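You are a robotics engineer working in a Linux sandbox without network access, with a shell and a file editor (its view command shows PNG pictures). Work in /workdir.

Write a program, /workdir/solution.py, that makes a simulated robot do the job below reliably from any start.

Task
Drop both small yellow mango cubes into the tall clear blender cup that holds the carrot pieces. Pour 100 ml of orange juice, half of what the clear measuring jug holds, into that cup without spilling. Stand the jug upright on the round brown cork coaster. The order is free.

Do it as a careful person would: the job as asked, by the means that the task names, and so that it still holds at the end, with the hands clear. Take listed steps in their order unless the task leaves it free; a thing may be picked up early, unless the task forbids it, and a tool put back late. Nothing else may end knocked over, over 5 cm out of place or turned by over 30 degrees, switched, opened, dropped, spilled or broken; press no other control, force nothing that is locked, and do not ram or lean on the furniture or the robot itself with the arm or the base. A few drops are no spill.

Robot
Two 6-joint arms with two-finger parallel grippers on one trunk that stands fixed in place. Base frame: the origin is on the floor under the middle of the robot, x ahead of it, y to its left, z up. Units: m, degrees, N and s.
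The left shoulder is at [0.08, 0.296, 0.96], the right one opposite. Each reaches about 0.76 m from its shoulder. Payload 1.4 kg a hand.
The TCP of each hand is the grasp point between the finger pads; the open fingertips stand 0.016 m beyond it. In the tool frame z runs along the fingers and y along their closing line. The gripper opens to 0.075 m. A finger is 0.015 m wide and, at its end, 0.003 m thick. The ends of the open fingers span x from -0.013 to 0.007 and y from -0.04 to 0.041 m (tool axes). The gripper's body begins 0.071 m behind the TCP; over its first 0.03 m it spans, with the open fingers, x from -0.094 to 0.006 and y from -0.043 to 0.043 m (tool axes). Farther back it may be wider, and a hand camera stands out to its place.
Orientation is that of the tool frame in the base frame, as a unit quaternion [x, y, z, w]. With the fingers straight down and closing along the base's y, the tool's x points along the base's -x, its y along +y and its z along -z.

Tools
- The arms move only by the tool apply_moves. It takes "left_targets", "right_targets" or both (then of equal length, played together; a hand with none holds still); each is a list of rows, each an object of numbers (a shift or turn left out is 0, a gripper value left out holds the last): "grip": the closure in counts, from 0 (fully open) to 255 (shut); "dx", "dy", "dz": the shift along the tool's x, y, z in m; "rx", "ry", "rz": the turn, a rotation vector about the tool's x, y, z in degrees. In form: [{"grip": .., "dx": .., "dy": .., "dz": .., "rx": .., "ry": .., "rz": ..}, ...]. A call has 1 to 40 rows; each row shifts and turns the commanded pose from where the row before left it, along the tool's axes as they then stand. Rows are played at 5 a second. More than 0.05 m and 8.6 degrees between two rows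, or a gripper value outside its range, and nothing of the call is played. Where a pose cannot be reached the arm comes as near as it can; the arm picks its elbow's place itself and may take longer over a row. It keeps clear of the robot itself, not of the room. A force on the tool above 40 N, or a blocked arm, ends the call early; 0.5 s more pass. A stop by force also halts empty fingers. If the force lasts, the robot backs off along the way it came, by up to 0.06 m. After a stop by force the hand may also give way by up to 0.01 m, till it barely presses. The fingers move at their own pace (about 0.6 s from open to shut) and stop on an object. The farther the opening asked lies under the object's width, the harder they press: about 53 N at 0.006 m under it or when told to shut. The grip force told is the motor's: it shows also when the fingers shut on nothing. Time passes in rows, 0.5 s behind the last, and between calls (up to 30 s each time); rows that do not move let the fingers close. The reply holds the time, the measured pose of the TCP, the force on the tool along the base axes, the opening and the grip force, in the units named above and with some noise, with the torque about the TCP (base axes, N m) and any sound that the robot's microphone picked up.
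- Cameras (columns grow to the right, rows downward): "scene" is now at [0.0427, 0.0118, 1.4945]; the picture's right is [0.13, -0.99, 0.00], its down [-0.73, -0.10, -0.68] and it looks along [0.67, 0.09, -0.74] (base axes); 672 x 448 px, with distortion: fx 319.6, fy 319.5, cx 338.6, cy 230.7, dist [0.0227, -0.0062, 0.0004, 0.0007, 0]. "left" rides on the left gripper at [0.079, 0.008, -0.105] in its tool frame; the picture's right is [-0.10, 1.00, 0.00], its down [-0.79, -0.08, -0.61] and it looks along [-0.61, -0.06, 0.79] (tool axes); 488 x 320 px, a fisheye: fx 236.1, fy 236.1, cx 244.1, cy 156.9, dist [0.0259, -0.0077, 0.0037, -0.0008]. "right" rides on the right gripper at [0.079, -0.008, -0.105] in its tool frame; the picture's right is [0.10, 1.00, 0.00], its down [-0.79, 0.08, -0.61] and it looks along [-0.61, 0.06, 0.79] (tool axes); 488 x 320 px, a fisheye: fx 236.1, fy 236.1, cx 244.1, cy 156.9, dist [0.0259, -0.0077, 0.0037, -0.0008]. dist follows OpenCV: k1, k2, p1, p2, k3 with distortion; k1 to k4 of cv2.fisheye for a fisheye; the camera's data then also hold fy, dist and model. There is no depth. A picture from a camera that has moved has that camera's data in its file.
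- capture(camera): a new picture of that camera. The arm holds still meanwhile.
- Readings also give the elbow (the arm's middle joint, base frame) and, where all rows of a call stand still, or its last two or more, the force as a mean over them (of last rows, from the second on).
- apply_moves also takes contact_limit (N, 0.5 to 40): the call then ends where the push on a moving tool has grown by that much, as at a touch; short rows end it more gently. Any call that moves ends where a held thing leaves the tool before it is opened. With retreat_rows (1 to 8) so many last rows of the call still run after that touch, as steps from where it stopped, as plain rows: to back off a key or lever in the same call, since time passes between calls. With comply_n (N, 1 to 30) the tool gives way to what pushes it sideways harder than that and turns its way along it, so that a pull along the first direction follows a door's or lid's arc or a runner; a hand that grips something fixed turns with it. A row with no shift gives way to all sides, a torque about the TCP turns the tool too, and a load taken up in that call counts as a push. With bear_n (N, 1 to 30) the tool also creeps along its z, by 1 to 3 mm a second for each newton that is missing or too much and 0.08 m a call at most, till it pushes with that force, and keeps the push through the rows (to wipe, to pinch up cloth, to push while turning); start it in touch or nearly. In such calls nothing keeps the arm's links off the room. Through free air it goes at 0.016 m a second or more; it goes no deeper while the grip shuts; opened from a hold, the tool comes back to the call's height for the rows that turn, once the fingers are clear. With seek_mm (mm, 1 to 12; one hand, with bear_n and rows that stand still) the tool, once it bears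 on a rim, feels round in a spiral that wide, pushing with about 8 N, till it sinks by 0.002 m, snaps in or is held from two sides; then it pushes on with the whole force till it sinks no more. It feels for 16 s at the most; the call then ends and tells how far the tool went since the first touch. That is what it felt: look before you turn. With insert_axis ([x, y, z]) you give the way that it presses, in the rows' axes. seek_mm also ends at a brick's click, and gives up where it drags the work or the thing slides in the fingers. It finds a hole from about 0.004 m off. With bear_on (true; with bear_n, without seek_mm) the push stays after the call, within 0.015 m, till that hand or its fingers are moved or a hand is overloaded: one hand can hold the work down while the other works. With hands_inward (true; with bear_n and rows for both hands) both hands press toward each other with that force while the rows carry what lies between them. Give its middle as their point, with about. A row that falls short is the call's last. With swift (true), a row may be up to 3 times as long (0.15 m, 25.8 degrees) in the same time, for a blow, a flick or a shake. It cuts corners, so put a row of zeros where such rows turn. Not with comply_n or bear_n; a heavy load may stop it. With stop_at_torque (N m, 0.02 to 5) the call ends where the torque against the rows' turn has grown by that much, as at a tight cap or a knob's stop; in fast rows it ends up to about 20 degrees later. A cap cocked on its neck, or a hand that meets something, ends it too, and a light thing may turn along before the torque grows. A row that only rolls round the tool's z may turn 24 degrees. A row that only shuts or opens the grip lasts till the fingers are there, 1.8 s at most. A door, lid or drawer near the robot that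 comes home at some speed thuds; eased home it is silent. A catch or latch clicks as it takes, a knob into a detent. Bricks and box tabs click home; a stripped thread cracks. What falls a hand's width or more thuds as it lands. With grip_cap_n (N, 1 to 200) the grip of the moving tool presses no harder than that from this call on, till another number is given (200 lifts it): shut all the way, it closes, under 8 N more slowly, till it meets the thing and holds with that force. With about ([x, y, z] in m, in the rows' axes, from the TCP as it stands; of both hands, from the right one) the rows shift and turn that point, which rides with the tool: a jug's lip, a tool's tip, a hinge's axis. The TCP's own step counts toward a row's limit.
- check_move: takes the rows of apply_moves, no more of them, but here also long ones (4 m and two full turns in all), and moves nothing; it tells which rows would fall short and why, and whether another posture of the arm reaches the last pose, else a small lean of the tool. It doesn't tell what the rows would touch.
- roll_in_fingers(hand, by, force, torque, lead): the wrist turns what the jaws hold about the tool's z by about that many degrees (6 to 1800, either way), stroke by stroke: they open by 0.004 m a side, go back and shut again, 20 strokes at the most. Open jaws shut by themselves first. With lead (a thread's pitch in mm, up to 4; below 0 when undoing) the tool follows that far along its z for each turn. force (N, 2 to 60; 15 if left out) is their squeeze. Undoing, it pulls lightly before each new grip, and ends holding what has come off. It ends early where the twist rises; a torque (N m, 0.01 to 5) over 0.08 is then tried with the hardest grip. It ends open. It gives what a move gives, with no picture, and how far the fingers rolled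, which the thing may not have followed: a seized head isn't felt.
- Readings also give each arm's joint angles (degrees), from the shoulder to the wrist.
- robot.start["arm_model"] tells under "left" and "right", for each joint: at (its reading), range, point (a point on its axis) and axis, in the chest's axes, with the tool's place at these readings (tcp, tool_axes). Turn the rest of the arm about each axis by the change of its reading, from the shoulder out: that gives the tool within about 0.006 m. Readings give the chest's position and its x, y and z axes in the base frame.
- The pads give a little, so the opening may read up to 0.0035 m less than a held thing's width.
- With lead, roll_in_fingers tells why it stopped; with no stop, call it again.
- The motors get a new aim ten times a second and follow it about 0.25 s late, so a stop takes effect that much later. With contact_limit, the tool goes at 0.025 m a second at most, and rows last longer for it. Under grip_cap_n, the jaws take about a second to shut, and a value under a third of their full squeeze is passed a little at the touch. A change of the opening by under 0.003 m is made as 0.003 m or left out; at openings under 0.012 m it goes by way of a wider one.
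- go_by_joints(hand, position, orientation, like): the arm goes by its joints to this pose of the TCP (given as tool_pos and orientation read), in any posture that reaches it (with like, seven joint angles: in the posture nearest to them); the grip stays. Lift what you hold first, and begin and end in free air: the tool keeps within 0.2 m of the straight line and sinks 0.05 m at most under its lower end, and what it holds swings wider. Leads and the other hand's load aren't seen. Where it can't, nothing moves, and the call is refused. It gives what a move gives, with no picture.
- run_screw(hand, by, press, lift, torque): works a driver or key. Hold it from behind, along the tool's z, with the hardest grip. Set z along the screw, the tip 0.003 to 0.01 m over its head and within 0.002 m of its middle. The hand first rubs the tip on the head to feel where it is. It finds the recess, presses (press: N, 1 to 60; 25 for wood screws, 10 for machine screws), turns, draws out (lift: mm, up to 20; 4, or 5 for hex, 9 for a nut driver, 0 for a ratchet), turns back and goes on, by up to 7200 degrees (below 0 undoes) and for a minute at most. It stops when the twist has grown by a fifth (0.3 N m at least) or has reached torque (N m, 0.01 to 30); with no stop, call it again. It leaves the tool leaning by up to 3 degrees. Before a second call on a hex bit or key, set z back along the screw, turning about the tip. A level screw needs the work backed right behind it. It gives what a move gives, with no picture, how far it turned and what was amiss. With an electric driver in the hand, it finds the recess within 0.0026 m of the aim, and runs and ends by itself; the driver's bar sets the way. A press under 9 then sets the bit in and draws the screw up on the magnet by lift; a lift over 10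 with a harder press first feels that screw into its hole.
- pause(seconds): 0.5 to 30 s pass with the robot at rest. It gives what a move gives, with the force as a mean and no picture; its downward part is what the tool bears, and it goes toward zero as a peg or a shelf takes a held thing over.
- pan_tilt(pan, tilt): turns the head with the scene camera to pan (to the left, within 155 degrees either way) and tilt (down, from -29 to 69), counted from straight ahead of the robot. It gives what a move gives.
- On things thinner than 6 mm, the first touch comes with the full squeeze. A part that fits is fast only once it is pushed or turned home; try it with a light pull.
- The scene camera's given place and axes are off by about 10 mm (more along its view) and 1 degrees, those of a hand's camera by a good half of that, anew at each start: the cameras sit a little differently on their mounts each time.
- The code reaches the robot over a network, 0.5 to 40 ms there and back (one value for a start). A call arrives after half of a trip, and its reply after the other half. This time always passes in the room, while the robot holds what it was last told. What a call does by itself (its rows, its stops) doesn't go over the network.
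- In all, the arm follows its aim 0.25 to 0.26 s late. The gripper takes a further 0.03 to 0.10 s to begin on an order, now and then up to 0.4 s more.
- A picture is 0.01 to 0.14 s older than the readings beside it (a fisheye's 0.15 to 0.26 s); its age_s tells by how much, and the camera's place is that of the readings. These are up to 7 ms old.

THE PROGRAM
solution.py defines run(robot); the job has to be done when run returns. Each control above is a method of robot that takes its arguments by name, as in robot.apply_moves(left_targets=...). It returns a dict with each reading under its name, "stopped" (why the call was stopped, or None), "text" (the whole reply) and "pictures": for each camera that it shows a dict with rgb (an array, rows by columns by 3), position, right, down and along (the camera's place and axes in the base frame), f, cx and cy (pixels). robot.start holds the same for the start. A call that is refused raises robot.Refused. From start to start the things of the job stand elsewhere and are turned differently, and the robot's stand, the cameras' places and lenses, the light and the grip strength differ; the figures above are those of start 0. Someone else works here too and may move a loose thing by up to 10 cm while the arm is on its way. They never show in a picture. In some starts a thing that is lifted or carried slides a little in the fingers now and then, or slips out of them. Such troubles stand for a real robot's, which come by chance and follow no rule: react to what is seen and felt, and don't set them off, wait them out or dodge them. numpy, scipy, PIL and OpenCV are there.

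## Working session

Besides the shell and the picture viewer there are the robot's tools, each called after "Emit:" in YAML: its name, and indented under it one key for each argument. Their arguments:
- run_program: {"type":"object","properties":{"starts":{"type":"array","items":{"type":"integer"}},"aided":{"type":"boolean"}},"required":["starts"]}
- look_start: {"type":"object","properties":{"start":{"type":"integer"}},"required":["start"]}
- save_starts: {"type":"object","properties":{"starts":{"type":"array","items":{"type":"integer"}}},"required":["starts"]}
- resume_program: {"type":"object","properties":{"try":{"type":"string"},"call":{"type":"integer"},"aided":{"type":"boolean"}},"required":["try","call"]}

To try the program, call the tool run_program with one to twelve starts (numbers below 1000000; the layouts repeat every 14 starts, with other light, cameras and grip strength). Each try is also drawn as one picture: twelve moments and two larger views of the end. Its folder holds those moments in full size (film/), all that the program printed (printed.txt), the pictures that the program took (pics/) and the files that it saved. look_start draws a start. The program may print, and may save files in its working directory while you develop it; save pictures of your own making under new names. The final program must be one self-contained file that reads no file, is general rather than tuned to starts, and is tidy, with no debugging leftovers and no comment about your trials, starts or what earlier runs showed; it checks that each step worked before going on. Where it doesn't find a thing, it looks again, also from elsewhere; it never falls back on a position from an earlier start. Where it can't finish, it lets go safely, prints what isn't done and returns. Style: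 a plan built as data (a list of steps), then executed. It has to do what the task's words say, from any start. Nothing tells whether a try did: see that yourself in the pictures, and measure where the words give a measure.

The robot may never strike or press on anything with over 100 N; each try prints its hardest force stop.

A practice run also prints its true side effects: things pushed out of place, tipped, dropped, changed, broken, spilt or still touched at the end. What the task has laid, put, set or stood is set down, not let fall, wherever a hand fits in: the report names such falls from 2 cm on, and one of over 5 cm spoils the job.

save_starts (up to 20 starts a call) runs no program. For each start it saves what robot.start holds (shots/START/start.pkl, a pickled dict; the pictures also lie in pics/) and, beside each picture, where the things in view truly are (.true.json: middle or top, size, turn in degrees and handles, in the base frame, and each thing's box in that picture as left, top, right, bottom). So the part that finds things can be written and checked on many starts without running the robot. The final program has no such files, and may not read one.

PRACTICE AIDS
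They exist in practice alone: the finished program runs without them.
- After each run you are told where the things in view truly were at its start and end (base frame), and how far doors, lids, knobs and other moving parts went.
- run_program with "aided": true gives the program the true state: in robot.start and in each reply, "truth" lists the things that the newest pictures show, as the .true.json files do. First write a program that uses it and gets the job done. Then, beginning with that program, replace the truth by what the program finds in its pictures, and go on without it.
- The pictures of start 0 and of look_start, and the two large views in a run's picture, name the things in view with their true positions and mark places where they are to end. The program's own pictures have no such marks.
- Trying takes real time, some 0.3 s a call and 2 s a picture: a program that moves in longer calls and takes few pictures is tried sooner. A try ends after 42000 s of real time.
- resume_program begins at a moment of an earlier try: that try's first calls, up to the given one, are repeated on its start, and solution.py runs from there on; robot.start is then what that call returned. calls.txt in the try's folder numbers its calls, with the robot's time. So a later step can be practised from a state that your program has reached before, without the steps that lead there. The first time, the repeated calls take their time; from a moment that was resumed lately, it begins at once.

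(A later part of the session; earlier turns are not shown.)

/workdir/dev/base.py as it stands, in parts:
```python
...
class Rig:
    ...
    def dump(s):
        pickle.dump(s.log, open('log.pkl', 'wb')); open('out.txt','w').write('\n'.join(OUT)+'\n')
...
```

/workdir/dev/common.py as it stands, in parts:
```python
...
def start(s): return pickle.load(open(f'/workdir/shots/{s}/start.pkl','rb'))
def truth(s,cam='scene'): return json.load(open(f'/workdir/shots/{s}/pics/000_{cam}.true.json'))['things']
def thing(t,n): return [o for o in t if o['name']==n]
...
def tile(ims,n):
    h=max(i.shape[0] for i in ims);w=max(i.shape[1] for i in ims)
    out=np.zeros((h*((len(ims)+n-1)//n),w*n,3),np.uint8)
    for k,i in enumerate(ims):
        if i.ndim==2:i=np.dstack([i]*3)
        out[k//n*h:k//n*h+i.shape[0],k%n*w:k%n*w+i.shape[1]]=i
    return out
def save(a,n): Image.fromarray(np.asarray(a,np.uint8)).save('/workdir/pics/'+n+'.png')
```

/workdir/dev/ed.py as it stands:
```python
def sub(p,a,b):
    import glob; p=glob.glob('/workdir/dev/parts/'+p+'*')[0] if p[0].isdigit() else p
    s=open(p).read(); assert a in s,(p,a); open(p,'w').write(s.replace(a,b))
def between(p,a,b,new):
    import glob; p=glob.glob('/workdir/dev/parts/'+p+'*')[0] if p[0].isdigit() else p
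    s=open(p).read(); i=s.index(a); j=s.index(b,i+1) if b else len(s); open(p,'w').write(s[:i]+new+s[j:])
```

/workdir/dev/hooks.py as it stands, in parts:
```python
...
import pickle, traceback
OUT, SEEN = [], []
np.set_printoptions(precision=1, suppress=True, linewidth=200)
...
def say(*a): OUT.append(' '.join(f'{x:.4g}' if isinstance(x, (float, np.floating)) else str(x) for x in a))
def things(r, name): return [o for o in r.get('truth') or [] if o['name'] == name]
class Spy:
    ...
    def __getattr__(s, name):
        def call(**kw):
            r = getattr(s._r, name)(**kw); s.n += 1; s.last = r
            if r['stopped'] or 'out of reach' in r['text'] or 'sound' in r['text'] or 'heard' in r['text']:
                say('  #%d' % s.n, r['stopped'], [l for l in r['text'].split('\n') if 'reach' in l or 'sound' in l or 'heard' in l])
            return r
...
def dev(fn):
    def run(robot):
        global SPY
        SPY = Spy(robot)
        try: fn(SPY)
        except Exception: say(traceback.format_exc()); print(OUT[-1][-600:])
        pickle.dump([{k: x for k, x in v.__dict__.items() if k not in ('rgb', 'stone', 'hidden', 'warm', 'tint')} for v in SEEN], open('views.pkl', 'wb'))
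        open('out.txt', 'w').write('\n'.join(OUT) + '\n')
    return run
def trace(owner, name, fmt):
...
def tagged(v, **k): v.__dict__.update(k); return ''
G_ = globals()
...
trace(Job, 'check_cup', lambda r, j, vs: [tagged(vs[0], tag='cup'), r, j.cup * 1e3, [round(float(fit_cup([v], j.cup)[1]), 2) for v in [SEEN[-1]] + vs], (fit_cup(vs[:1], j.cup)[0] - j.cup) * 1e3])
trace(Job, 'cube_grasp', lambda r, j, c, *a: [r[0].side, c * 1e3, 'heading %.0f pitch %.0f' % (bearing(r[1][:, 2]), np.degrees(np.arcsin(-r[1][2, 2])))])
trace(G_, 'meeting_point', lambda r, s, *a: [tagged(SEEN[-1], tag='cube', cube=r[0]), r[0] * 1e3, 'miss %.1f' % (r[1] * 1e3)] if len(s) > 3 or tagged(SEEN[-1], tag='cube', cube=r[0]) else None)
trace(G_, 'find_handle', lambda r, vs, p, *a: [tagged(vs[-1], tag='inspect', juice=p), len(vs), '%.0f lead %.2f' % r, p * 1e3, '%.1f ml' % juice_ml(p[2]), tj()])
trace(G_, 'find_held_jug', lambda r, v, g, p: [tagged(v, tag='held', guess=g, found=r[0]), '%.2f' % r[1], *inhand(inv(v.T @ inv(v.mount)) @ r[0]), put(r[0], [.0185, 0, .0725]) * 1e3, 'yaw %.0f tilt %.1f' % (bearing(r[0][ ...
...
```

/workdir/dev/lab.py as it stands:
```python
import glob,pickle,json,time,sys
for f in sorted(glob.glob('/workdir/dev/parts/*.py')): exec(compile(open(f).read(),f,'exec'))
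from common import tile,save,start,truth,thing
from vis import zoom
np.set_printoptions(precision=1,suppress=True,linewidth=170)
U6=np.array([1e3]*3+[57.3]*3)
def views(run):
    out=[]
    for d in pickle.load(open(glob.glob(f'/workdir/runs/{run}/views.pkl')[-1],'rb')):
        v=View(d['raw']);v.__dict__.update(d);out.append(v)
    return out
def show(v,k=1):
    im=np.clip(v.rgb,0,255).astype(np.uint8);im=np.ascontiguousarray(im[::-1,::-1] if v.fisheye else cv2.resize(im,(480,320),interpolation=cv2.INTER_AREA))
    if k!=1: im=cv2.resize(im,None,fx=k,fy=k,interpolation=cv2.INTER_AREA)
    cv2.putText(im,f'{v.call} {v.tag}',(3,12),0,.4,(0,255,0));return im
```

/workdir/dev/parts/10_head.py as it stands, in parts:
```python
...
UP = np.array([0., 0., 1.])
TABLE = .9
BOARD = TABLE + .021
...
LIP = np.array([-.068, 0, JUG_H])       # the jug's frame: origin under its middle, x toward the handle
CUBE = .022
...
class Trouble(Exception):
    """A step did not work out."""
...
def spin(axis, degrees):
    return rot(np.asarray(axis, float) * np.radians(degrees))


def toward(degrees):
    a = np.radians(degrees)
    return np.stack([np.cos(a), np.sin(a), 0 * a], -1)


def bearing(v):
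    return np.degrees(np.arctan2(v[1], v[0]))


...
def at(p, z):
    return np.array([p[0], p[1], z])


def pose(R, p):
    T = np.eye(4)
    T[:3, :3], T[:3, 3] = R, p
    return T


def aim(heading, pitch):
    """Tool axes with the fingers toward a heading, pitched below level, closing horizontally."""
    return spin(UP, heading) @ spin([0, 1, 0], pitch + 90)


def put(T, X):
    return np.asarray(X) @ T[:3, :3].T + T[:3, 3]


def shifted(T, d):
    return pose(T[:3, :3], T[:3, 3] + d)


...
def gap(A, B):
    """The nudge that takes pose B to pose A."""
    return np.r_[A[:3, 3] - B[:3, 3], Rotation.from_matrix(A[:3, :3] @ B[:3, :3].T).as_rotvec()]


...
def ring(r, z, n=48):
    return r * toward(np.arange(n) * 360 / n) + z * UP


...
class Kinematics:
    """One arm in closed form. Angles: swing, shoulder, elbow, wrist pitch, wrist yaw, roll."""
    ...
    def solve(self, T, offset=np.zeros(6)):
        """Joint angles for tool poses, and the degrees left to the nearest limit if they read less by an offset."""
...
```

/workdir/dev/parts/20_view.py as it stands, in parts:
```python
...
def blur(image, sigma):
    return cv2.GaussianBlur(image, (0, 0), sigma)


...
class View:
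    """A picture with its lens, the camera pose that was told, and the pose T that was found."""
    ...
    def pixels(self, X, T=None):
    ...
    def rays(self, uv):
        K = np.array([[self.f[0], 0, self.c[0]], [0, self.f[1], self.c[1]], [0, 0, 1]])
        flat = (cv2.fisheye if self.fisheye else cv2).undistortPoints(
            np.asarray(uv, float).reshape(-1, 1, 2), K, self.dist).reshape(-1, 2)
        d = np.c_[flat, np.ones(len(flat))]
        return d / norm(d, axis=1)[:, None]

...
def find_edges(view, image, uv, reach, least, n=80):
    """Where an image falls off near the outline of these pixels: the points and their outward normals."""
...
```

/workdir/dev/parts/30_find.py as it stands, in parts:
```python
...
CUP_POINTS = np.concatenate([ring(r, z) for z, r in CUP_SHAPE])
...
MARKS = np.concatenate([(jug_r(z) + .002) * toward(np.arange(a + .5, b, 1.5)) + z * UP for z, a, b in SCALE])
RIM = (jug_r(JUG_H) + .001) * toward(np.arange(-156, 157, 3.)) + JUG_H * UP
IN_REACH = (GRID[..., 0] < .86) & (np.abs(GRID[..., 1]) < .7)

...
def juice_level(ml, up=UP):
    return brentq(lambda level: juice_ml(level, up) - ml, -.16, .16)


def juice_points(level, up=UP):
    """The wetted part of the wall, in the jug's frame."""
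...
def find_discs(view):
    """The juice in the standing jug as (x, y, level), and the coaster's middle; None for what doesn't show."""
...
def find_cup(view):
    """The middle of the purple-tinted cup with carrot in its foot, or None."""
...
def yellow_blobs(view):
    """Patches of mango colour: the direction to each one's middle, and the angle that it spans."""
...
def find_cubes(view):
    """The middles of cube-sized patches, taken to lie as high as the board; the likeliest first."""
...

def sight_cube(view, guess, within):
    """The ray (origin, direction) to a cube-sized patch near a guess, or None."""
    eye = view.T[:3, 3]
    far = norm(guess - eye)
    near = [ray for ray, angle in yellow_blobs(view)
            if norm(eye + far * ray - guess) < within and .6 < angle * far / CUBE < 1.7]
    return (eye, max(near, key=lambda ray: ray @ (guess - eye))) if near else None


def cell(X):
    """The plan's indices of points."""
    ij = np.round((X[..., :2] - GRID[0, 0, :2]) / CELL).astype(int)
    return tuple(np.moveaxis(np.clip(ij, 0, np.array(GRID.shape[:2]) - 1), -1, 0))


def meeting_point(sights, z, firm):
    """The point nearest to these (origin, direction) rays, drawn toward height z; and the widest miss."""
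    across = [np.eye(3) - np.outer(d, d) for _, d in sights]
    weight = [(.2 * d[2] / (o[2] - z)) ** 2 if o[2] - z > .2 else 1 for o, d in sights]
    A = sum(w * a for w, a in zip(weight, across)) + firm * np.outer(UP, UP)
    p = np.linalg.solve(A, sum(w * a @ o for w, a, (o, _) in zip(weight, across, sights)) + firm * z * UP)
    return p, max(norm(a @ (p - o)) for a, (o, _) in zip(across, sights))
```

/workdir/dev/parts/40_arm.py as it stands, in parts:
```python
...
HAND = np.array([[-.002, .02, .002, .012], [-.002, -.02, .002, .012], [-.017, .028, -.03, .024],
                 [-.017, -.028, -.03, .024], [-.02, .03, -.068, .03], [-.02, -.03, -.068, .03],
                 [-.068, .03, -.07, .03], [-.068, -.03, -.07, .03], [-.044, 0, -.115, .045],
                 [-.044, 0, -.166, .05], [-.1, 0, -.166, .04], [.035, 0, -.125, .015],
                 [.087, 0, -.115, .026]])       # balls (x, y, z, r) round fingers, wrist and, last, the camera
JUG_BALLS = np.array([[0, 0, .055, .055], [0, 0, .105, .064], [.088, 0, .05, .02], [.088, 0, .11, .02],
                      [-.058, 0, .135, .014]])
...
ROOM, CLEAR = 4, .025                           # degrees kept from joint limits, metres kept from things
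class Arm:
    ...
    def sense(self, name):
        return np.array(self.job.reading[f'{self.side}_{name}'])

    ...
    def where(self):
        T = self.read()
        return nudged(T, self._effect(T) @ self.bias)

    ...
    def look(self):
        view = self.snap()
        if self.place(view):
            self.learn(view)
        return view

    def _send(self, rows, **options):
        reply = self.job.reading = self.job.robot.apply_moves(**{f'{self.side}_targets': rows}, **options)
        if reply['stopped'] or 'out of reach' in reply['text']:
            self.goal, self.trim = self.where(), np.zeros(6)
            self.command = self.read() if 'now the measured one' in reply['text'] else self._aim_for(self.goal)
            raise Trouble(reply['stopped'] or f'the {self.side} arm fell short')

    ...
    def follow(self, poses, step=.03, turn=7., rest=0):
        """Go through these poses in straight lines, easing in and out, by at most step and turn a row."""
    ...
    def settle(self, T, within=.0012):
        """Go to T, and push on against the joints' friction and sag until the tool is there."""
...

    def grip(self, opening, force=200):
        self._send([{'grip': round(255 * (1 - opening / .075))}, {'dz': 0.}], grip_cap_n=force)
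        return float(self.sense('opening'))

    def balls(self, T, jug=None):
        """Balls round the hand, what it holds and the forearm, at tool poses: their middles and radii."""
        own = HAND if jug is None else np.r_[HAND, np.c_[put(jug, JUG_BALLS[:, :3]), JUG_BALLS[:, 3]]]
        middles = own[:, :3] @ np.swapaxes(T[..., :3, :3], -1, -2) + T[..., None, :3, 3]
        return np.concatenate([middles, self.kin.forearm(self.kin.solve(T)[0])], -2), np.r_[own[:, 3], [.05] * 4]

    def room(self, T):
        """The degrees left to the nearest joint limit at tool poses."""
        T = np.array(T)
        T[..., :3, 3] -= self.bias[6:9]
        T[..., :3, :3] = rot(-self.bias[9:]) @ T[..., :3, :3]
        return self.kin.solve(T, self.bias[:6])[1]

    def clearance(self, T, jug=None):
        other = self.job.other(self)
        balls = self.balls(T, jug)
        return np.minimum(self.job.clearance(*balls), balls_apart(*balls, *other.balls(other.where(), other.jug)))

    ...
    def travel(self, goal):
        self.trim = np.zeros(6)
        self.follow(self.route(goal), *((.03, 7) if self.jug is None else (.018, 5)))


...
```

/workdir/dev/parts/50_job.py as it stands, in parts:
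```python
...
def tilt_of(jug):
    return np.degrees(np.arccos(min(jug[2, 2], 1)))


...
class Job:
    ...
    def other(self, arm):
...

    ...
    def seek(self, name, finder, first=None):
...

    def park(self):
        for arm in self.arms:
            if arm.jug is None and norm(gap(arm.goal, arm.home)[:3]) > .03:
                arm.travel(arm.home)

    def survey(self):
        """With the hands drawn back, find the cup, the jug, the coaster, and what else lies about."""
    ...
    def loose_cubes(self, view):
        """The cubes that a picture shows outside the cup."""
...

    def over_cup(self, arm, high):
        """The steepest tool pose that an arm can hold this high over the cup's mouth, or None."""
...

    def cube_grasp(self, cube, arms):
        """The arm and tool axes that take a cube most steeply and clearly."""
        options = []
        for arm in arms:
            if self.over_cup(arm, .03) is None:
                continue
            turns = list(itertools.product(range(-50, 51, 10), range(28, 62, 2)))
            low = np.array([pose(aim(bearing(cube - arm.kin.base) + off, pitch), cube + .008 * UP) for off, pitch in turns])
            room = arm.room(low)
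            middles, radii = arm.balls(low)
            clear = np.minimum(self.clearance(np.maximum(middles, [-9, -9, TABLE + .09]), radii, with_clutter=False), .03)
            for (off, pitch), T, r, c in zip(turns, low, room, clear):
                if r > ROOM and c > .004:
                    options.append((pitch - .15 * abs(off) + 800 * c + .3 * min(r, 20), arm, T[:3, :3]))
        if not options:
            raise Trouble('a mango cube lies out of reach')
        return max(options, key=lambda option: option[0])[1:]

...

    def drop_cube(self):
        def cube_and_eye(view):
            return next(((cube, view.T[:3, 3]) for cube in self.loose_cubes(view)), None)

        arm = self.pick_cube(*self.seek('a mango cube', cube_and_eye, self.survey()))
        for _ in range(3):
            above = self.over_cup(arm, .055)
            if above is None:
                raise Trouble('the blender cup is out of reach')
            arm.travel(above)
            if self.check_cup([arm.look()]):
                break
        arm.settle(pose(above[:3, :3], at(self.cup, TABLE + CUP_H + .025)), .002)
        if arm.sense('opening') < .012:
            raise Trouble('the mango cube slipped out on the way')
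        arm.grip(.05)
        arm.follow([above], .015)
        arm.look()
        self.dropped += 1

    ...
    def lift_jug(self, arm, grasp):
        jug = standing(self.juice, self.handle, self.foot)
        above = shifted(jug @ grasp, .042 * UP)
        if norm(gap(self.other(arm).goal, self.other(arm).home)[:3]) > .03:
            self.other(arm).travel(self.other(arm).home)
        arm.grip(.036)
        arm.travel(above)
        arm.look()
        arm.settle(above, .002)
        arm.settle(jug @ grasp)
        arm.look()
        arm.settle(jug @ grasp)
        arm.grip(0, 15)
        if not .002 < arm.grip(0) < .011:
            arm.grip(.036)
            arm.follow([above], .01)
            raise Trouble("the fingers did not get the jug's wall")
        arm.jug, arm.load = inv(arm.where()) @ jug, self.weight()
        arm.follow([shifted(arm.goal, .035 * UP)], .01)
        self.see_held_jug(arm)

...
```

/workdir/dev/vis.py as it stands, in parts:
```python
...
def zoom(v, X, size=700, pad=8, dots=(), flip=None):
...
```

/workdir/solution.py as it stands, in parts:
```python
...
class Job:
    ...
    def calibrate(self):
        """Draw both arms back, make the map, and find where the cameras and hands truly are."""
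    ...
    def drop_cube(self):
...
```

View /workdir/pics/z.png

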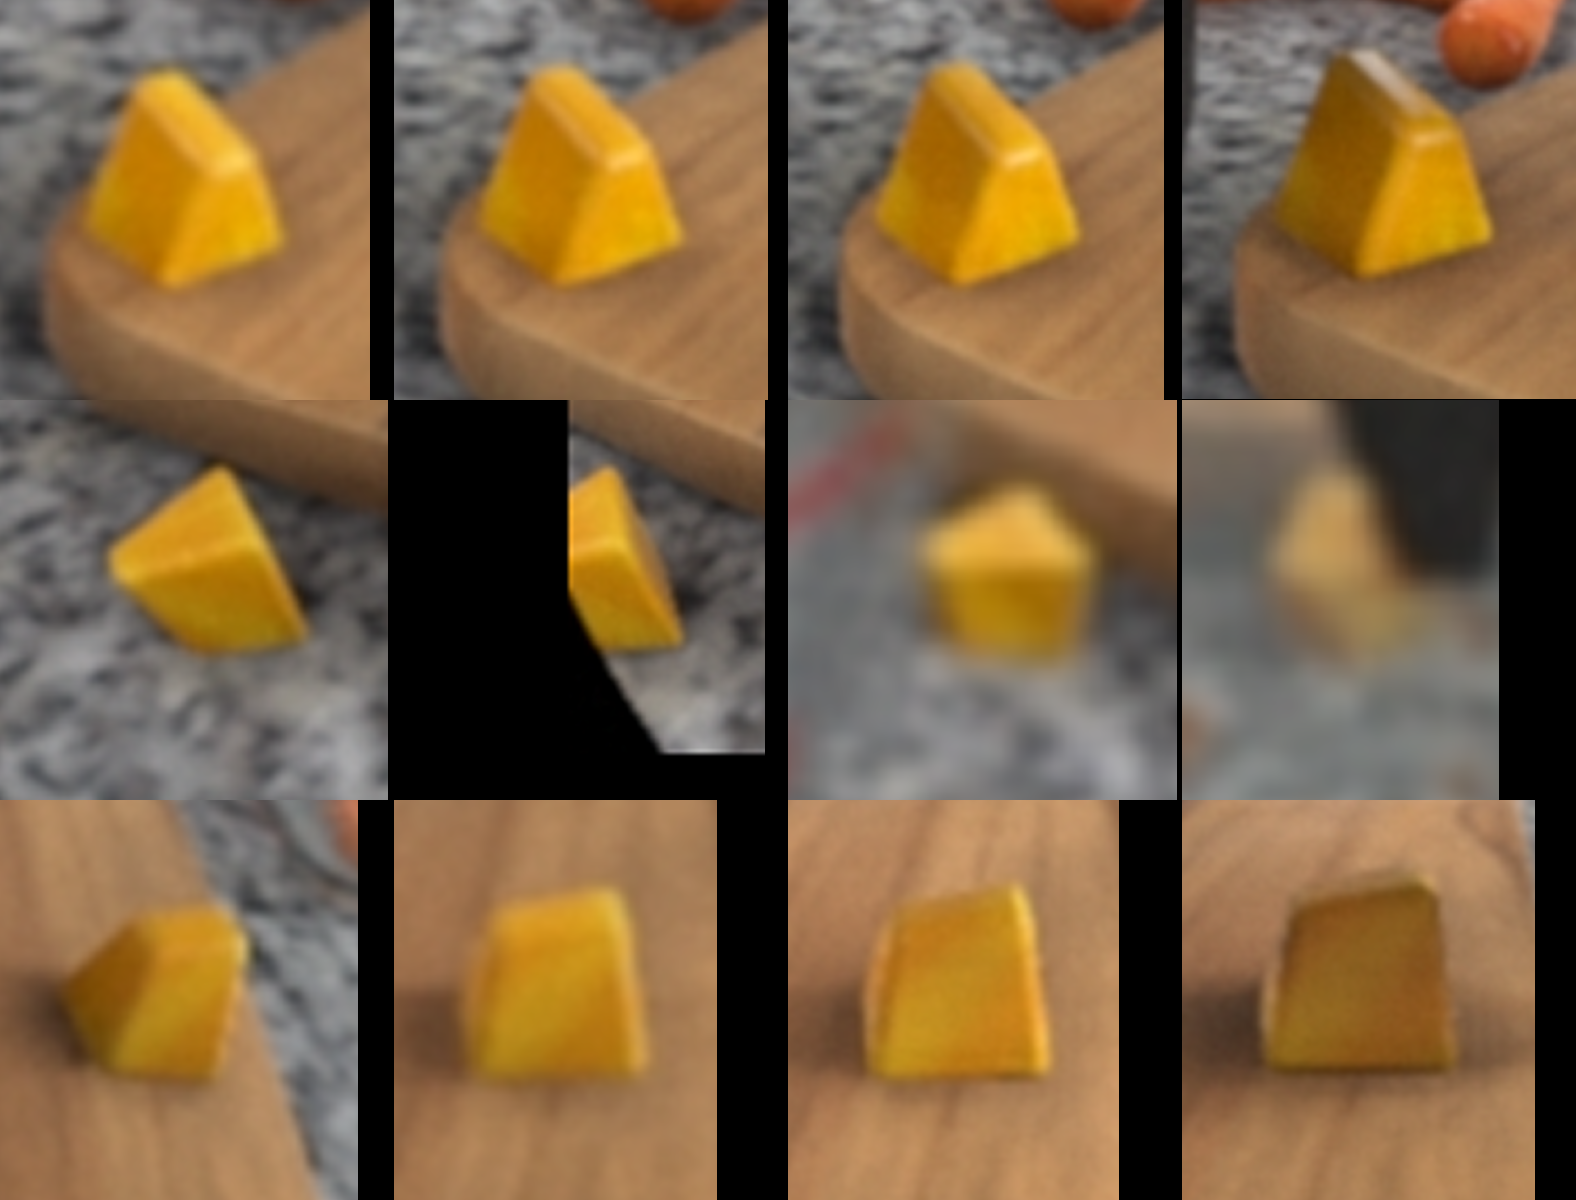

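```bash
cd /workdir/dev; cat > t.py <<'E'
from lab import *
V=views('005_start2')
print(np.array(start(2)['arm_model']['right']['range']))
box=np.array(list(itertools.product((-.017,.017),repeat=3)))
ims=[]
import copy
for i,c in [(10,V[12].cube),(13,V[12].cube),(15,[.549,-.173,.91]),(10,V[17].cube),(17,V[17].cube),(18,V[17].cube)]:
    v=V[i]; w=copy.copy(v); row=[zoom(v,box+c,260,2)]
    r,g,b=np.moveaxis(blur(v.rgb,.6),2,0)
    for f in ((-v.tint)/.3, v.warm/1.6, (g-b)/(g+b+20)):
        w.rgb=cv2.applyColorMap(np.clip(f*255,0,255).astype(np.uint8),cv2.COLORMAP_JET)[...,::-1].astype(np.float32); row.append(zoom(w,box+c,260,2))
    ims.append(row)
save(tile([r[k] for k in range(4) for r in ims],6),'z')
E
python t.py
```

```text
[[-148.  173.]
 [ -88.  118.]
 [   0.    0.]
 [   2.  175.]
 [ -88.   88.]
 [   2.  178.]
 [-118.  118.]]
```

View /workdir/pics/z.png

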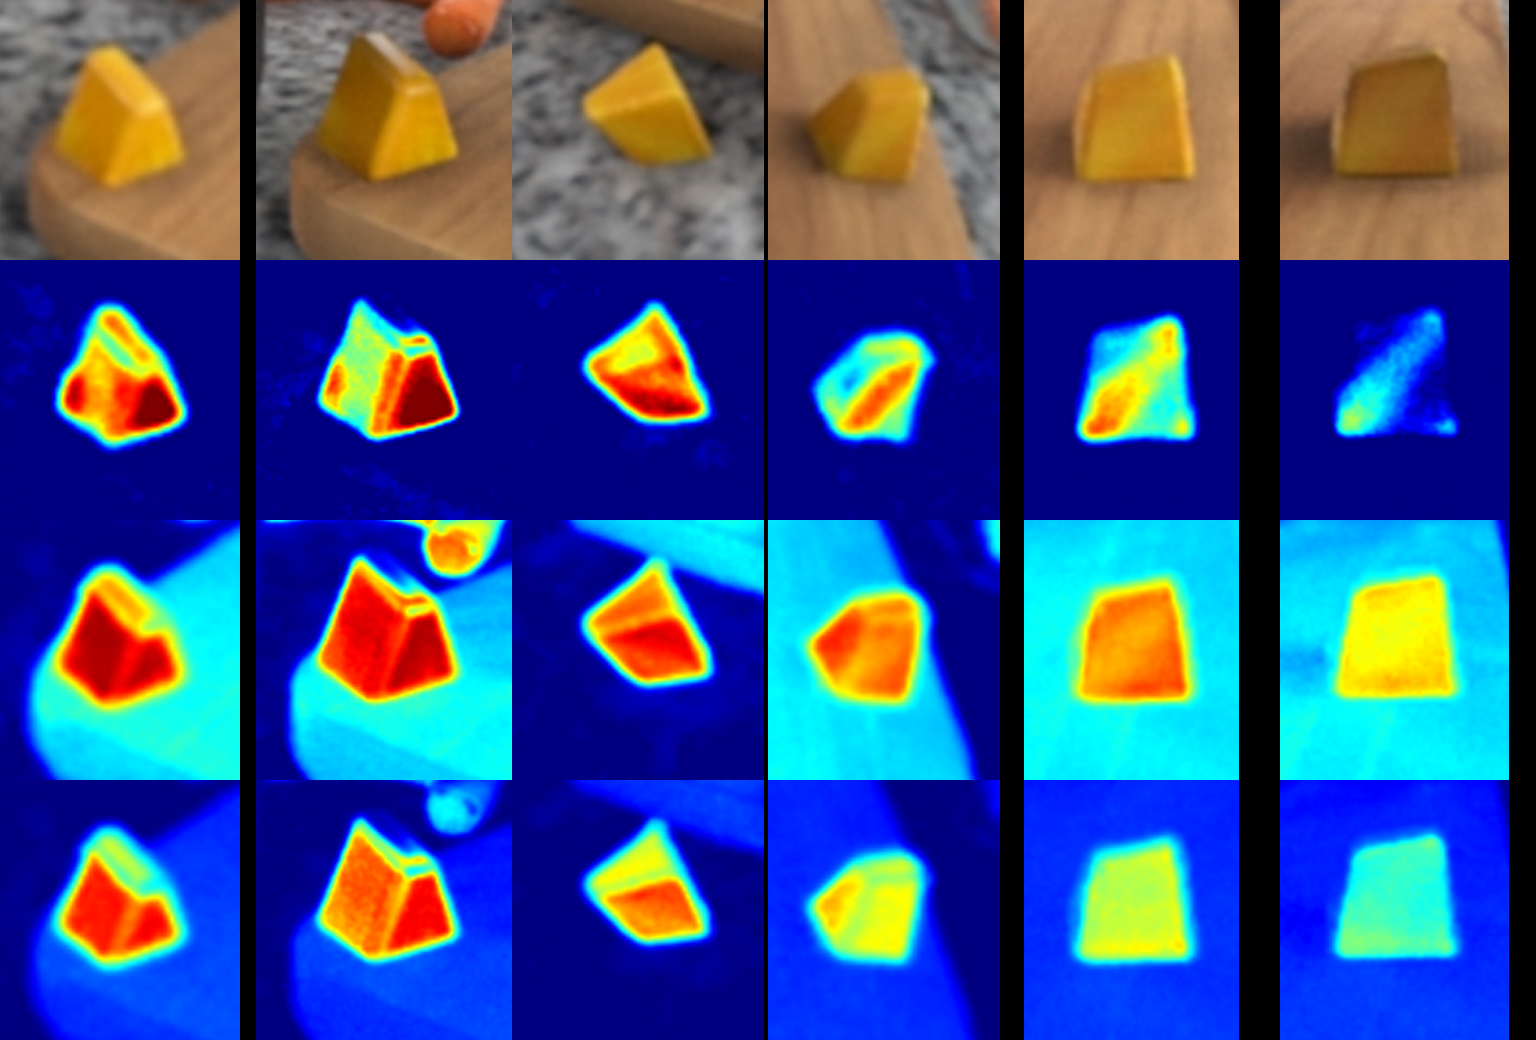

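```bash
cd /workdir/dev; cat > t.py <<'E'
from lab import *
for s in range(14):
    st=start(s); K=[Kinematics(st,a) for a in ('left','right')]
    for o in truth(s):
        if 'mango p' not in o['name']: continue
        c=np.array(o['centre']); out=''
        for k in K:
            row=[]
            for h in range(-90,91,15):
                ps=np.arange(20,91,2); T=np.array([pose(aim(h,p),at(c,.924)-aim(h,p)@[.003,0,.016]) for p in ps])
                ok=k.solve(T)[1]>4; row.append('%2d'%ps[ok].max() if ok.any() else ' .')
            out+=' '.join(row)+' | '
        print('%2d'%s,'%4d'%((o['yaw']+90)%180-90),out)
V=views('005_start2')
def planes(v,guess):
    r,g,b=np.moveaxis(blur(v.rgb,.6),2,0); y=(g-b)/(g+b+20)
    m=((y>.31)&(v.tint<.03)).astype(np.uint8)
    cs=cv2.findContours(m,cv2.RETR_EXTERNAL,cv2.CHAIN_APPROX_SIMPLE)[0]
    c=max(cs,key=lambda c:cv2.pointPolygonTest(c,v.pixels(guess).tolist(),True))
    e,n=find_edges(v,np.minimum(y,.5),c[:,0],2.5,.02,40)
    t=n[:,::-1]*[-1,1]
    N=np.cross(v.rays(e+t),v.rays(e-t));N/=norm(N,axis=1)[:,None]
    return N@v.T[:3,:3].T,np.tile(v.T[:3,3],(len(N),1))
B=np.array([[x*a,y*b,z] for a,b,z in ((.0115,.011,.001),(.003,.009,.021)) for x in(1,-1) for y in (1,-1)])
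ims=[];box=np.array(list(itertools.product((-.017,.017),repeat=3)))
for ids,c,yaw in [((10,11,12,13),V[12].cube,162),((10,15,16,17,18),V[17].cube,12)]:
    N,E=map(np.concatenate,zip(*[planes(V[i],c) for i in ids]))
    def X(x): return (B+x[3:].reshape(8,3))@spin(UP,yaw).T+at(c,.921)+x[:3]
    def mis(x): return np.r_[((X(x)@N.T).max(0)-(N*E).sum(1))/.0004,x[3:]/np.tile([.002,.002,.002],8)*np.r_[[1,1,9]*4,[1]*12]]
    f=least_squares(mis,np.zeros(27),loss='cauchy',x_scale=.001)
    print(f.x[:3]*1e3,np.std(f.fun[:-24])*.4);print((B+f.x[3:].reshape(8,3)).T*1e3)
    ims+=[zoom(V[i],box+c,300,2,[X(f.x)]) for i in ids]
save(tile(ims,5),'z')
E
python t.py
```

```text
 0   -2  .  . 20 24 24  .  .  .  .  .  .  .  . |  .  .  . 34 48 54 56 56 56 54 48 32  . | 
 0   89  .  .  .  .  .  .  .  .  .  .  .  .  . |  .  . 54 62 66 66 68 66 66 62 56  .  . | 
 1  -40  .  . 22 26 24 20  .  .  .  .  .  .  . |  .  .  . 46 56 60 62 62 60 58 54 40  . | 
 1   11  .  .  .  .  .  .  .  .  .  .  .  .  . |  .  . 34 46 52 54 54 54 50 42 20  .  . | 
 2  -18  . 26 34 36 36 34 26  .  .  .  .  .  . |  .  .  . 28 48 54 58 58 58 56 52 42  . | 
 2   12  .  .  .  .  .  .  .  .  .  .  .  .  . |  .  . 32 46 52 54 56 54 52 44 28  .  . | 
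 3  -44  .  .  .  .  .  .  .  .  .  .  .  .  . |  .  . 32 54 60 62 64 64 62 60 54 38  . | 
 3  -61  .  .  .  .  .  .  .  .  .  .  .  .  . |  .  . 50 58 60 62 62 62 60 54 38  .  . | 
 4  -33  . 28 38 42 42 40 36 24  .  .  .  .  . |  .  .  .  . 32 44 50 52 52 50 46 36  . | 
 4   85  .  .  .  .  .  .  .  .  .  .  .  .  . |  .  .  . 26 38 44 46 48 44 40 28  .  . | 
 5  -89  .  . 26 32 32 30 22  .  .  .  .  .  . |  .  .  .  . 34 44 48 50 50 48 42 28  . | 
 5   65  .  .  .  .  .  .  .  .  .  .  .  .  . |  .  .  . 42 50 54 56 56 54 50 40  .  . | 
 6  -33  . 30 38 42 42 42 36 26  .  .  .  .  . |  .  .  .  . 32 44 50 52 52 50 46 36  . | 
 6   35  .  .  .  .  .  .  .  .  .  .  .  .  . |  .  .  . 24 38 44 46 46 44 40 28  .  . | 
 7  -49  . 34 46 50 52 52 50 46 36  .  .  .  . |  .  .  .  .  .  . 28 34 36 36 32 24  . | 
 7  -16  .  . 22 26 28 26  .  .  .  .  .  .  . |  .  .  .  . 26 38 42 44 44 42 34 20  . | 
 8  -71  .  .  .  .  .  .  .  .  .  .  .  .  . |  .  .  . 26 42 48 52 52 50 48 40 20  . | 
 8    9  .  .  .  .  .  .  .  .  .  .  .  .  . |  .  . 22 40 48 50 52 50 48 40 24  .  . | 
 9   31  . 20 30 32 34 30 22  .  .  .  .  .  . |  .  .  . 20 42 50 54 54 54 52 46 34  . | 
 9  -50  .  .  .  .  .  .  .  .  .  .  .  .  . |  .  . 40 52 56 60 60 60 56 52 38  .  . | 
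10   88  .  .  .  .  .  .  .  .  .  .  .  .  . |  .  . 40 56 60 62 64 64 62 58 52 22  . | 
10  -28  .  .  .  .  .  .  .  .  .  .  .  .  . |  .  . 34 48 52 56 56 56 52 46 28  .  . | 
11   10  .  . 24 26 24  .  .  .  .  .  .  .  . |  .  .  . 52 60 62 64 64 64 62 58 46  . | 
11   13  .  .  .  .  .  .  .  .  .  .  .  .  . |  .  . 24 42 50 54 54 54 50 44 30  .  . | 
12   59  .  .  .  .  .  .  .  .  .  .  .  .  . |  .  .  . 32 46 52 54 54 52 50 42 22  . | 
12  -38  .  .  .  .  .  .  .  .  .  .  .  .  . |  .  .  . 20 34 38 42 40 38 30  .  .  . | 
13  -83  .  .  .  .  .  .  .  .  .  .  .  .  . |  .  .  . 36 46 50 50 50 48 42 28  .  . | 
13   -4  .  .  .  .  .  .  .  .  .  .  .  .  . |  .  .  . 20 32 36 38 36 32 22  .  .  . | 
[ 0.9  0.1 -0.3] 0.4684727193546196
[[ 11.4  11.2 -10.5 -11.5   3.    2.6  -3.   -3.1]
 [ 11.3  -9.9  11.2 -11.    9.   -9.3   9.8 -12.7]
 [  1.    1.    1.    1.   21.   21.3  19.8  20.8]]
[ 3.   1.2 -2.5] 0.30331589483355964
[[ 10.6  11.5 -11.3 -11.    3.4   6.3  -3.3  -4.4]
 [  9.9 -11.   10.8  -9.6   7.2  -6.3   8.   -7.8]
 [  1.    1.    3.8   2.9  18.7  20.9  19.9  21.3]]
```

```bash
cd /workdir/dev; cat > t.py <<'E'
from lab import *
V=views('005_start2')
ims=[]
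for i in (36,66,81,84):
    v=V[i];J=shifted(v.jug,v.off);up=J[2,:3]
    X=put(J,np.r_[ring(.06,.145),ring(.05,0)])
    ims.append(zoom(v,np.r_[X,CUP_POINTS[96:]+at(v.cup,TABLE)],750,10,[put(J,juice_points(juice_level(v.ml,up),up))[::3],put(J,np.r_[RIM[::2],MARKS[::2],[LIP]]),CUP_POINTS+at(v.cup,TABLE)] if i!=66 else []))
save(tile(ims,2),'z')
E
python t.py
```

```text
(no output)
```

View /workdir/pics/z.png

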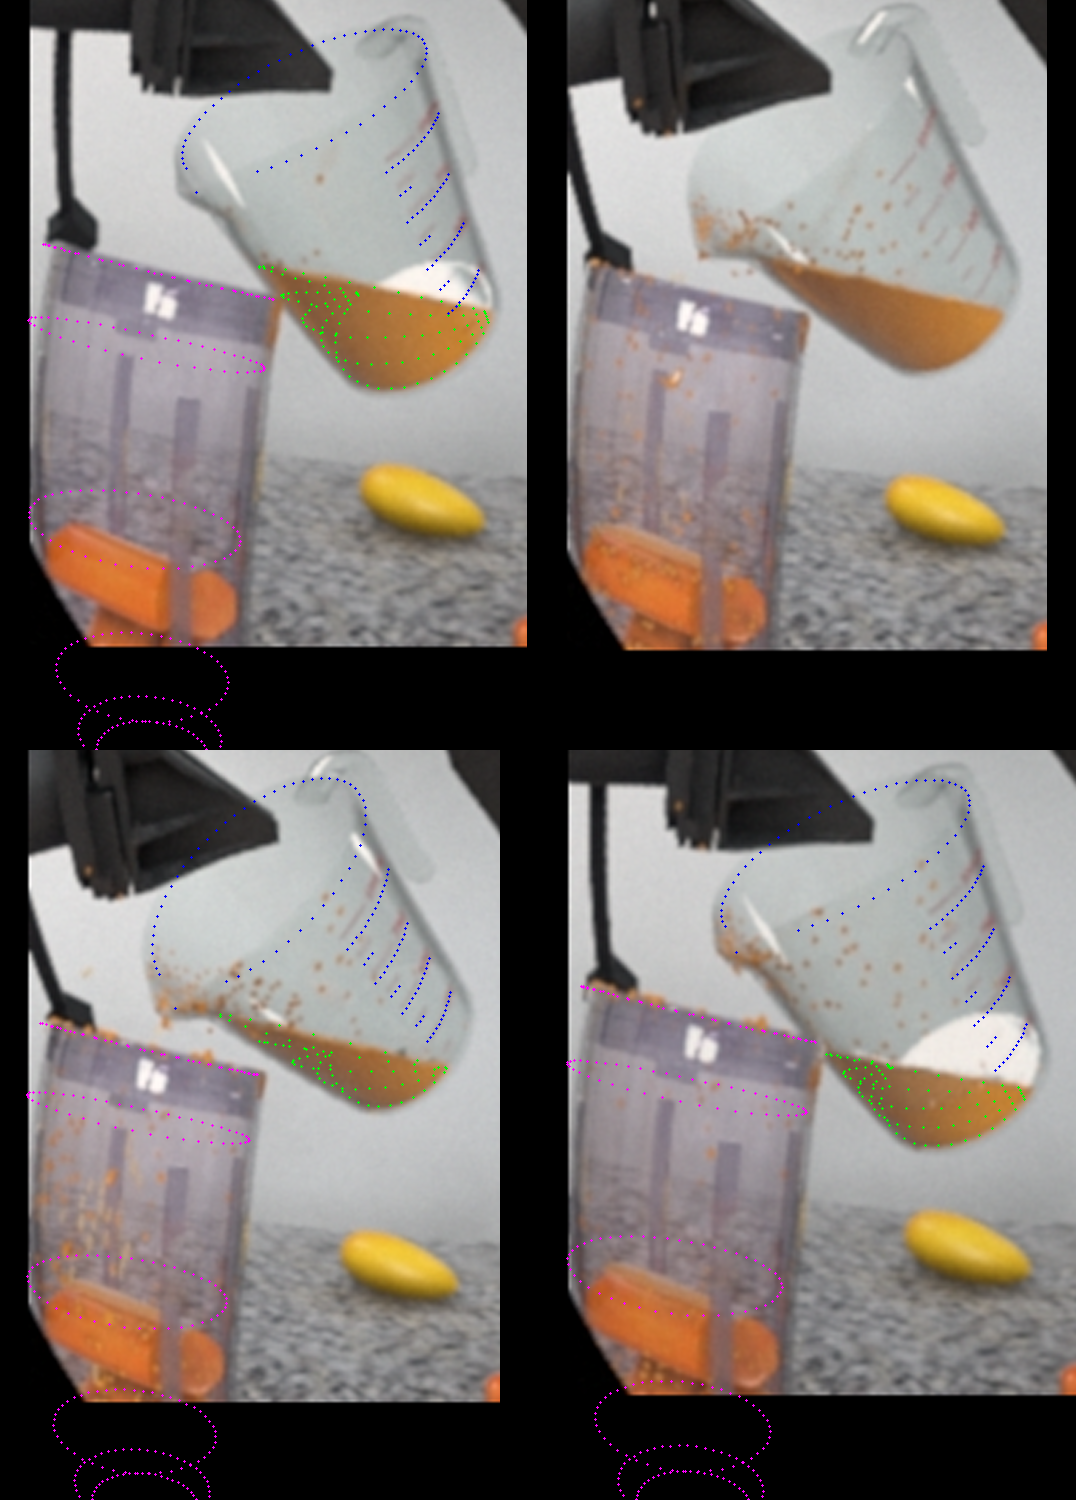

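```bash
cd /workdir/dev; cat > t.py <<'E'
from ed import *
between('30','def sight_cube','def cell','''def block_stands():
    """The ways that a piece can lie: turned every 5 degrees on its base, on a slope and on an end."""
    faces = [(np.eye(3), 180), (spin([0, 1, 0], 110.5), 360), (spin([1, 0, 0], 95.5), 360)]
    return np.array([spin(UP, yaw) @ R for R, round_to in faces for yaw in range(0, round_to, 5)])


def sight_cube(view, guess, within):
    """The planes (normal, offset) through the camera that graze a cube-sized patch near a guess, or None."""
    eye = view.T[:3, 3]
    far = norm(guess - eye)
    near = [eye + far * ray for ray, angle in yellow_blobs(view) if .6 < angle * far / CUBE < 1.7]
    middle = min(near, key=lambda p: norm(p - guess), default=None)
    if middle is None or norm(middle - guess) > within:
        return None
    _, g, b = np.moveaxis(blur(view.rgb, .6), 2, 0)
    yellow = np.minimum((g - b) / (g + b + 20), .5)
    patch = np.argwhere((yellow > .3) & (view.tint < -.02))[:, ::-1]
    patch = patch[norm(patch - view.pixels(middle), axis=1) < CUBE * view.f[0] / far]
    if len(patch) < 12:
        return None
    edge, out = find_edges(view, yellow, patch, 3, .015, 40)
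    if len(edge) < 20:
        return None
    along = out[:, ::-1] * [-1, 1]
    normals = np.cross(view.rays(edge + along), view.rays(edge - along)) @ view.T[:3, :3].T
    normals *= min(1, .2 / far) / norm(normals, axis=1)[:, None]
    return np.c_[normals, normals @ eye]


def fit_block(planes, z):
    """The pose of the piece that these planes graze, drawn a little toward height z; and the mean miss."""
    stands, normals = block_stands(), np.r_[planes[:, :3], [.15 * UP]]
    reach = (BLOCK @ stands.transpose(0, 2, 1) @ planes[:, :3].T).max(1)
    offsets = np.c_[planes[:, 3] - reach, np.full(len(stands), .15 * z)]
    middles = offsets @ np.linalg.pinv(normals).T
    miss = np.abs(offsets - middles @ normals.T).mean(1)
    best = (miss * np.where(stands[:, 2, 2] > .9, 1, 1.25)).argmin()
    return pose(stands[best], middles[best]), miss[best]


''')
between('30','def meeting_point',None,'')
sub('30',"IN_REACH =","""BLOCK = np.array([[i * x, j * y, z] for x, y, z in ((.0112, .0105, -.0103), (.0035, .0085, .0103))
                  for i in (1, -1) for j in (1, -1)])      # a mango piece: a block whose sides slope up to a ridge along y
IN_REACH =""")
between('50','    def cube_grasp','    def drop_cube','''    def cube_grasp(self, block, arms, aligned=True):
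        """The arm and tool pose that pinch a piece most steeply, most clearly and most squarely on its faces."""
        middle, options = block[:3, 3], []
        rest = put(block, BLOCK)[:, 2].min() - .0007
        rest = next((z for z in (TABLE, BOARD) if abs(z - rest) < .005), max(rest, TABLE))
        headings, pitches = np.array(list(itertools.product(range(-100, 101, 5), range(32, 63, 2)))).T
        tools = np.array([pose(R, at(middle, rest + .003) - R @ TIP) for R in map(aim, headings, pitches)])
        askew = (np.degrees(np.arccos(np.minimum(np.abs(tools[:, :3, 1] @ block[:3, :3]), 1))) + [18, 0, 8]).min(1)
        for arm in arms:
            if self.over_cup(arm, .03) is None:
                continue
            room, (middles, radii) = arm.room(tools), arm.balls(tools)
            camera = middles[:, len(HAND) - 1]
            over = camera[:, 2] - np.where(self.clutter[cell(camera)] > .022, TABLE, BOARD) - .024
            clear = self.clearance(np.maximum(middles, [-9, -9, TABLE + .09]), radii, with_clutter=False)
            merit = .6 * pitches + 800 * np.minimum(clear, .025) + 1000 * np.minimum(over, .015) + np.minimum(room, 12)
            merit -= .1 * np.abs(headings - bearing(middle - arm.kin.base)) + aligned * (.5 * askew + .02 * askew ** 2)
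            merit[(room < ROOM) | (clear < .005) | (over < 0)] = -np.inf
            if np.isfinite(merit.max()):
                options.append((merit.max(), arm, tools[merit.argmax()]))
        if not options:
            raise Trouble('a mango cube lies out of reach')
        return max(options, key=lambda option: option[0])[1:]

    def pick_cube(self, cube, view):
        """Take the cube that a view shows at about this place; returns the arm that holds it."""
        block, planes = pose(np.eye(3), cube), sight_cube(view, cube, .01)
        planes = np.zeros((0, 4)) if planes is None else planes
        arm, grasp = self.cube_grasp(block, self.arms, aligned=False)
        for away, high, within in (.045, .085, .045), (.03, .06, .015), (.012, .038, .01):
            self.park(but=arm)
            arm.grip(.056)
            arm.travel(arm.stand_off(grasp, away, high))
            sight = sight_cube(arm.look(), block[:3, 3], within)
            if sight is not None:
                planes = np.r_[planes * .8, sight]
                block, miss = fit_block(planes, block[2, 3])
            if sight is None or miss > .0015 or not TABLE < block[2, 3] < TABLE + .08:
                raise Trouble('the mango cube is not where it seemed to be')
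            arm, grasp = self.cube_grasp(block, self.arms if high > .08 else [arm])
        arm.follow([arm.stand_off(grasp, .008, .026)], .012)
        arm.settle(grasp)
        arm.look()
        arm.settle(grasp)
        width = arm.grip(0, 3)
        arm.follow([arm.stand_off(grasp, .005, .03), arm.stand_off(grasp, .02, .055)], .012)
        if not .009 < width < .035 or arm.sense('opening') < .009:
            raise Trouble('the fingers did not get the mango cube')
        return arm

''')
sub('50','''        def cube_and_eye(view):
            return next(((cube, view.T[:3, 3]) for cube in self.loose_cubes(view)), None)

        arm = self.pick_cube(*self.seek('a mango cube', cube_and_eye, self.survey()))''','''        def first_cube(view):
            return next(((cube, view) for cube in self.loose_cubes(view)), None)

        arm = self.pick_cube(*self.seek('a mango cube', first_cube, self.survey()))''')
sub('50',"if arm.sense('opening') < .012:","if arm.sense('opening') < .007:")
sub('50','''    def park(self):
        for arm in self.arms:
            if arm.jug is None and''','''    def park(self, but=None):
        for arm in self.arms:
            if arm is not but and arm.jug is None and''')
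sub('50','''        if norm(gap(self.other(arm).goal, self.other(arm).home)[:3]) > .03:
            self.other(arm).travel(self.other(arm).home)
''','''        self.park(but=arm)
''')
sub('40',"JUG_BALLS =","TIP = np.array([.005, 0, .016])     # the lowest point of the fingers when they point down and ahead\nJUG_BALLS =")
sub('40',"    def clearance(self, T","""    def stand_off(self, T, away, high):
        \"\"\"A pose so far behind and above T, with the fingers raised as far as the arm's reach demands.\"\"\"
        ahead = bearing(T[:3, 2])
        poses = np.array([pose(spin(toward(ahead - 90), up) @ T[:3, :3], T[:3, 3] + high * UP - away * toward(ahead))
                          for up in range(30)])
        return poses[np.minimum(self.room(poses), ROOM + 1).argmax()]

    def clearance(self, T""")
sub('40','''    def grip(self, opening, force=200):
        self._send(''','''    def grip(self, opening, force=200):
        if not opening or abs(self.sense('opening') - opening) > .004:
            self._send(''')
between('hooks.py',"trace(Job, 'cube_grasp'","trace(G_, 'find_handle'","""def tc(p):
    o = min(things(SPY.last, 'mango piece'), key=lambda o: norm(p - o['centre']), default=None)
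    return o and 'TRUE %s %s %s' % (np.array(o['centre']) * 1e3, o['yaw'] % 180, o['tilt']) or ''
trace(Job, 'cube_grasp', lambda r, j, b, *a, **k: [r[0].side, 'heading %.0f pitch %.0f' % (bearing(r[1][:3, 2]), np.degrees(np.arcsin(-r[1][2, 2]))), 'tip z %.1f' % (put(r[1], TIP)[2] * 1e3)])
trace(G_, 'fit_block', lambda r, *a: [tagged(SEEN[-1], tag='cube', block=r[0]), r[0][:3, 3] * 1e3, 'yaw %.0f tilt %.0f miss %.2f' % (bearing(r[0][:3, 0]) % 180, tilt_of(r[0]), r[1] * 1e3), tc(r[0][:3, 3])])
""")
sub('hooks.py',"s.n += 1; s.last = r\n","s.n += 1; s.last = r\n            CALLS.append(dict({k: v for k, v in r.items() if k != 'pictures'}, n=s.n, name=name, kw=kw, at=[f.name for f in traceback.extract_stack() if f.name not in ('g', 'call', 'run')][-5:]))\n")
sub('hooks.py',"OUT, SEEN = [], []","OUT, SEEN, CALLS = [], [], []")
sub('hooks.py',"        open('out.txt'","        pickle.dump(CALLS, open('calls.pkl', 'wb'))\n        open('out.txt'")
E
python t.py; cat > t.py <<'E'
from lab import *
V=views('005_start2')
for ids,c in [((9,10,11,12),V[12].cube),((14,15,16,17),V[17].cube),((14,15,91),np.array([.545,-.172,.915]))]:
    P=np.zeros((0,4))
    for i in ids:
        s=sight_cube(V[i],c,.03)
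        if s is None: print(i,None);continue
        P=np.r_[P,s];B,m=fit_block(P,.932);print(i,len(s),B[:3,3]*1e3,round(bearing(B[:3,0])%180),round(tilt_of(B)),round(m*1e3,2))
for s in range(20):
    v=View(start(s)['pictures']['scene']);t=truth(s);j,c=find_discs(v);cup=find_cup(v)
    f=lambda n:np.array(thing(t,n)[0]['centre'][:2]) if thing(t,n) else np.full(2,np.nan)
    J=f('measuring jug')-.0185*toward(thing(t,'measuring jug')[0]['yaw'])[:2] if thing(t,'measuring jug') else np.nan
    print(s,j is not None and (j[:2]-J)*1e3,j is not None and round(j[2]*1e3),c is not None and (c-f('coaster'))*1e3,cup is not None and (cup-f('blender cup'))*1e3,len(find_cubes(v)))
E
python t.py
```

```text
9 40 [ 607.3 -105.1  929.2] 75 0 0.29
10 40 [ 606.5 -104.9  930.9] 165 0 0.36
11 40 [ 605.9 -105.2  931.8] 155 0 0.42
12 40 [ 606.  -105.1  931.7] 155 0 0.41
14 40 [ 656.7 -313.2  929.6] 90 0 0.3
15 40 [ 660.5 -310.6  928.2] 10 0 0.76
16 40 [ 666.7 -310.3  924.9] 15 0 0.89
17 40 [ 668.7 -310.1  923.8] 15 0 0.82
14 40 [ 547.8 -172.4  926.5] 80 0 0.72
15 40 [ 553.2 -171.7  910.7] 55 96 0.7
91 40 [ 553.  -172.2  911.3] 55 96 0.72
0 [-34.4  10.9] 29 [-30.8  14.2] [-41.8  14.6] 2
1 [-10.5 -24.6] 28 [ -4.3 -15.5] [-10.3 -16.1] 2
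2 [-9.  17.2] 33 [3.4 2.2] [-7.  13.4] 2
3 [-11.7  -1.2] 32 [-6.   5.5] [-14.2   7. ] 3
4 [-4.9 32.8] 38 [-4.9  8.2] [-9.7 19.7] 2
5 [-18.4   2.6] 33 [-16.4  -2. ] [-23.1   1.5] 2
6 [ 8.9 -7.9] 32 [ 6.7 -8.9] [  3.3 -10.5] 2
7 False False [-2.  -0.3] [-7.8 -7.6] 2
8 [-4.  26.6] 33 False [-10.8  24.1] 2
9 [ 3.4 16.2] 36 [4.  6.3] [-0.8 11.7] 2
10 [-18.6  -4.2] 31 [-21.8   1.8] [-26.8  -0.3] 2
11 [-4.2 28.9] 32 [-0.9 34.1] [-3.7 28.3] 2
12 False False [4.5 1.2] [-4.  3.] 2
13 [-33.4   9.7] 31 [-38.3  10.1] [-40.6   7. ] 2
14 [-14.2  -4.5] 34 [-15.6  -9. ] [-22.7  -8.9] 2
15 [-3.3 -3.9] 31 [5.7 3.4] [-1.1  4.6] 2
16 [ -3.4 -14.5] 30 [-10.4 -12.4] [-14.8 -14.7] 2
17 [-11.4  -8.8] 30 [-12.5   5.7] [-17.6  -1.1] 3
18 False False [155.1 453.1] [-0.4  0.6] 2
19 [16.8  6.1] 33 [11.5  3.7] [7.3 3.4] 2
```

```bash
cd /workdir/dev; cat > t0.py <<'E'
from ed import *
between('30','def fit_block','def cell','''def fit_block(planes, z):
    """The pose of the piece that these planes graze, drawn a little toward height z; and the mean miss."""
    stands = block_stands()
    unknowns = np.r_[np.c_[planes[:, :3], norm(planes[:, :3], axis=1)], [[0, 0, .15, 0], [0, 0, 0, .5]]]  # middle, swell
    reach = (BLOCK @ stands.transpose(0, 2, 1) @ planes[:, :3].T).max(1)
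    offsets = np.c_[planes[:, 3] - reach, np.tile([.15 * z, 0], (len(stands), 1))]
    fits = offsets @ np.linalg.pinv(unknowns).T
    miss = np.abs(offsets - fits @ unknowns.T).mean(1) + np.maximum(np.abs(fits[:, 3]) - .002, 0)
    best = (miss * np.where(stands[:, 2, 2] > .9, 1, 1.25)).argmin()
    return pose(stands[best], fits[best, :3]), miss[best]


''')
E
python t0.py; sed -i '/^for s in range(20)/,$d' t.py; python t.py
cat > e4.py <<'E'
@dev
def run(robot):
    job = Job(robot); job.calibrate()
    for i in range(5):
        if job.dropped == 2: break
        try: job.drop_cube()
        except Trouble as e: say('TROUBLE', e); print(e)
    job.survey()
E
cat parts/*.py hooks.py e4.py > ../solution.py
```

```text
9 40 [ 605.7 -105.4  931.6] 10 0 0.19
10 40 [ 605.9 -105.3  931.3] 165 0 0.34
11 40 [ 605.6 -105.4  931.6] 160 0 0.4
12 40 [ 605.5 -105.5  932.1] 155 0 0.4
14 40 [ 650.  -311.7  931.5] 125 96 0.15
15 40 [ 654.7 -310.7  931.8] 20 0 0.35
16 40 [ 655.2 -310.9  931.3] 20 0 0.35
17 40 [ 655.5 -311.   931.3] 25 0 0.36
14 40 [ 543.4 -171.   931.7] 80 0 0.81
15 40 [ 554.  -176.3  911.3] 175 96 0.43
91 40 [ 553.6 -177.1  912.2] 175 96 0.48
```

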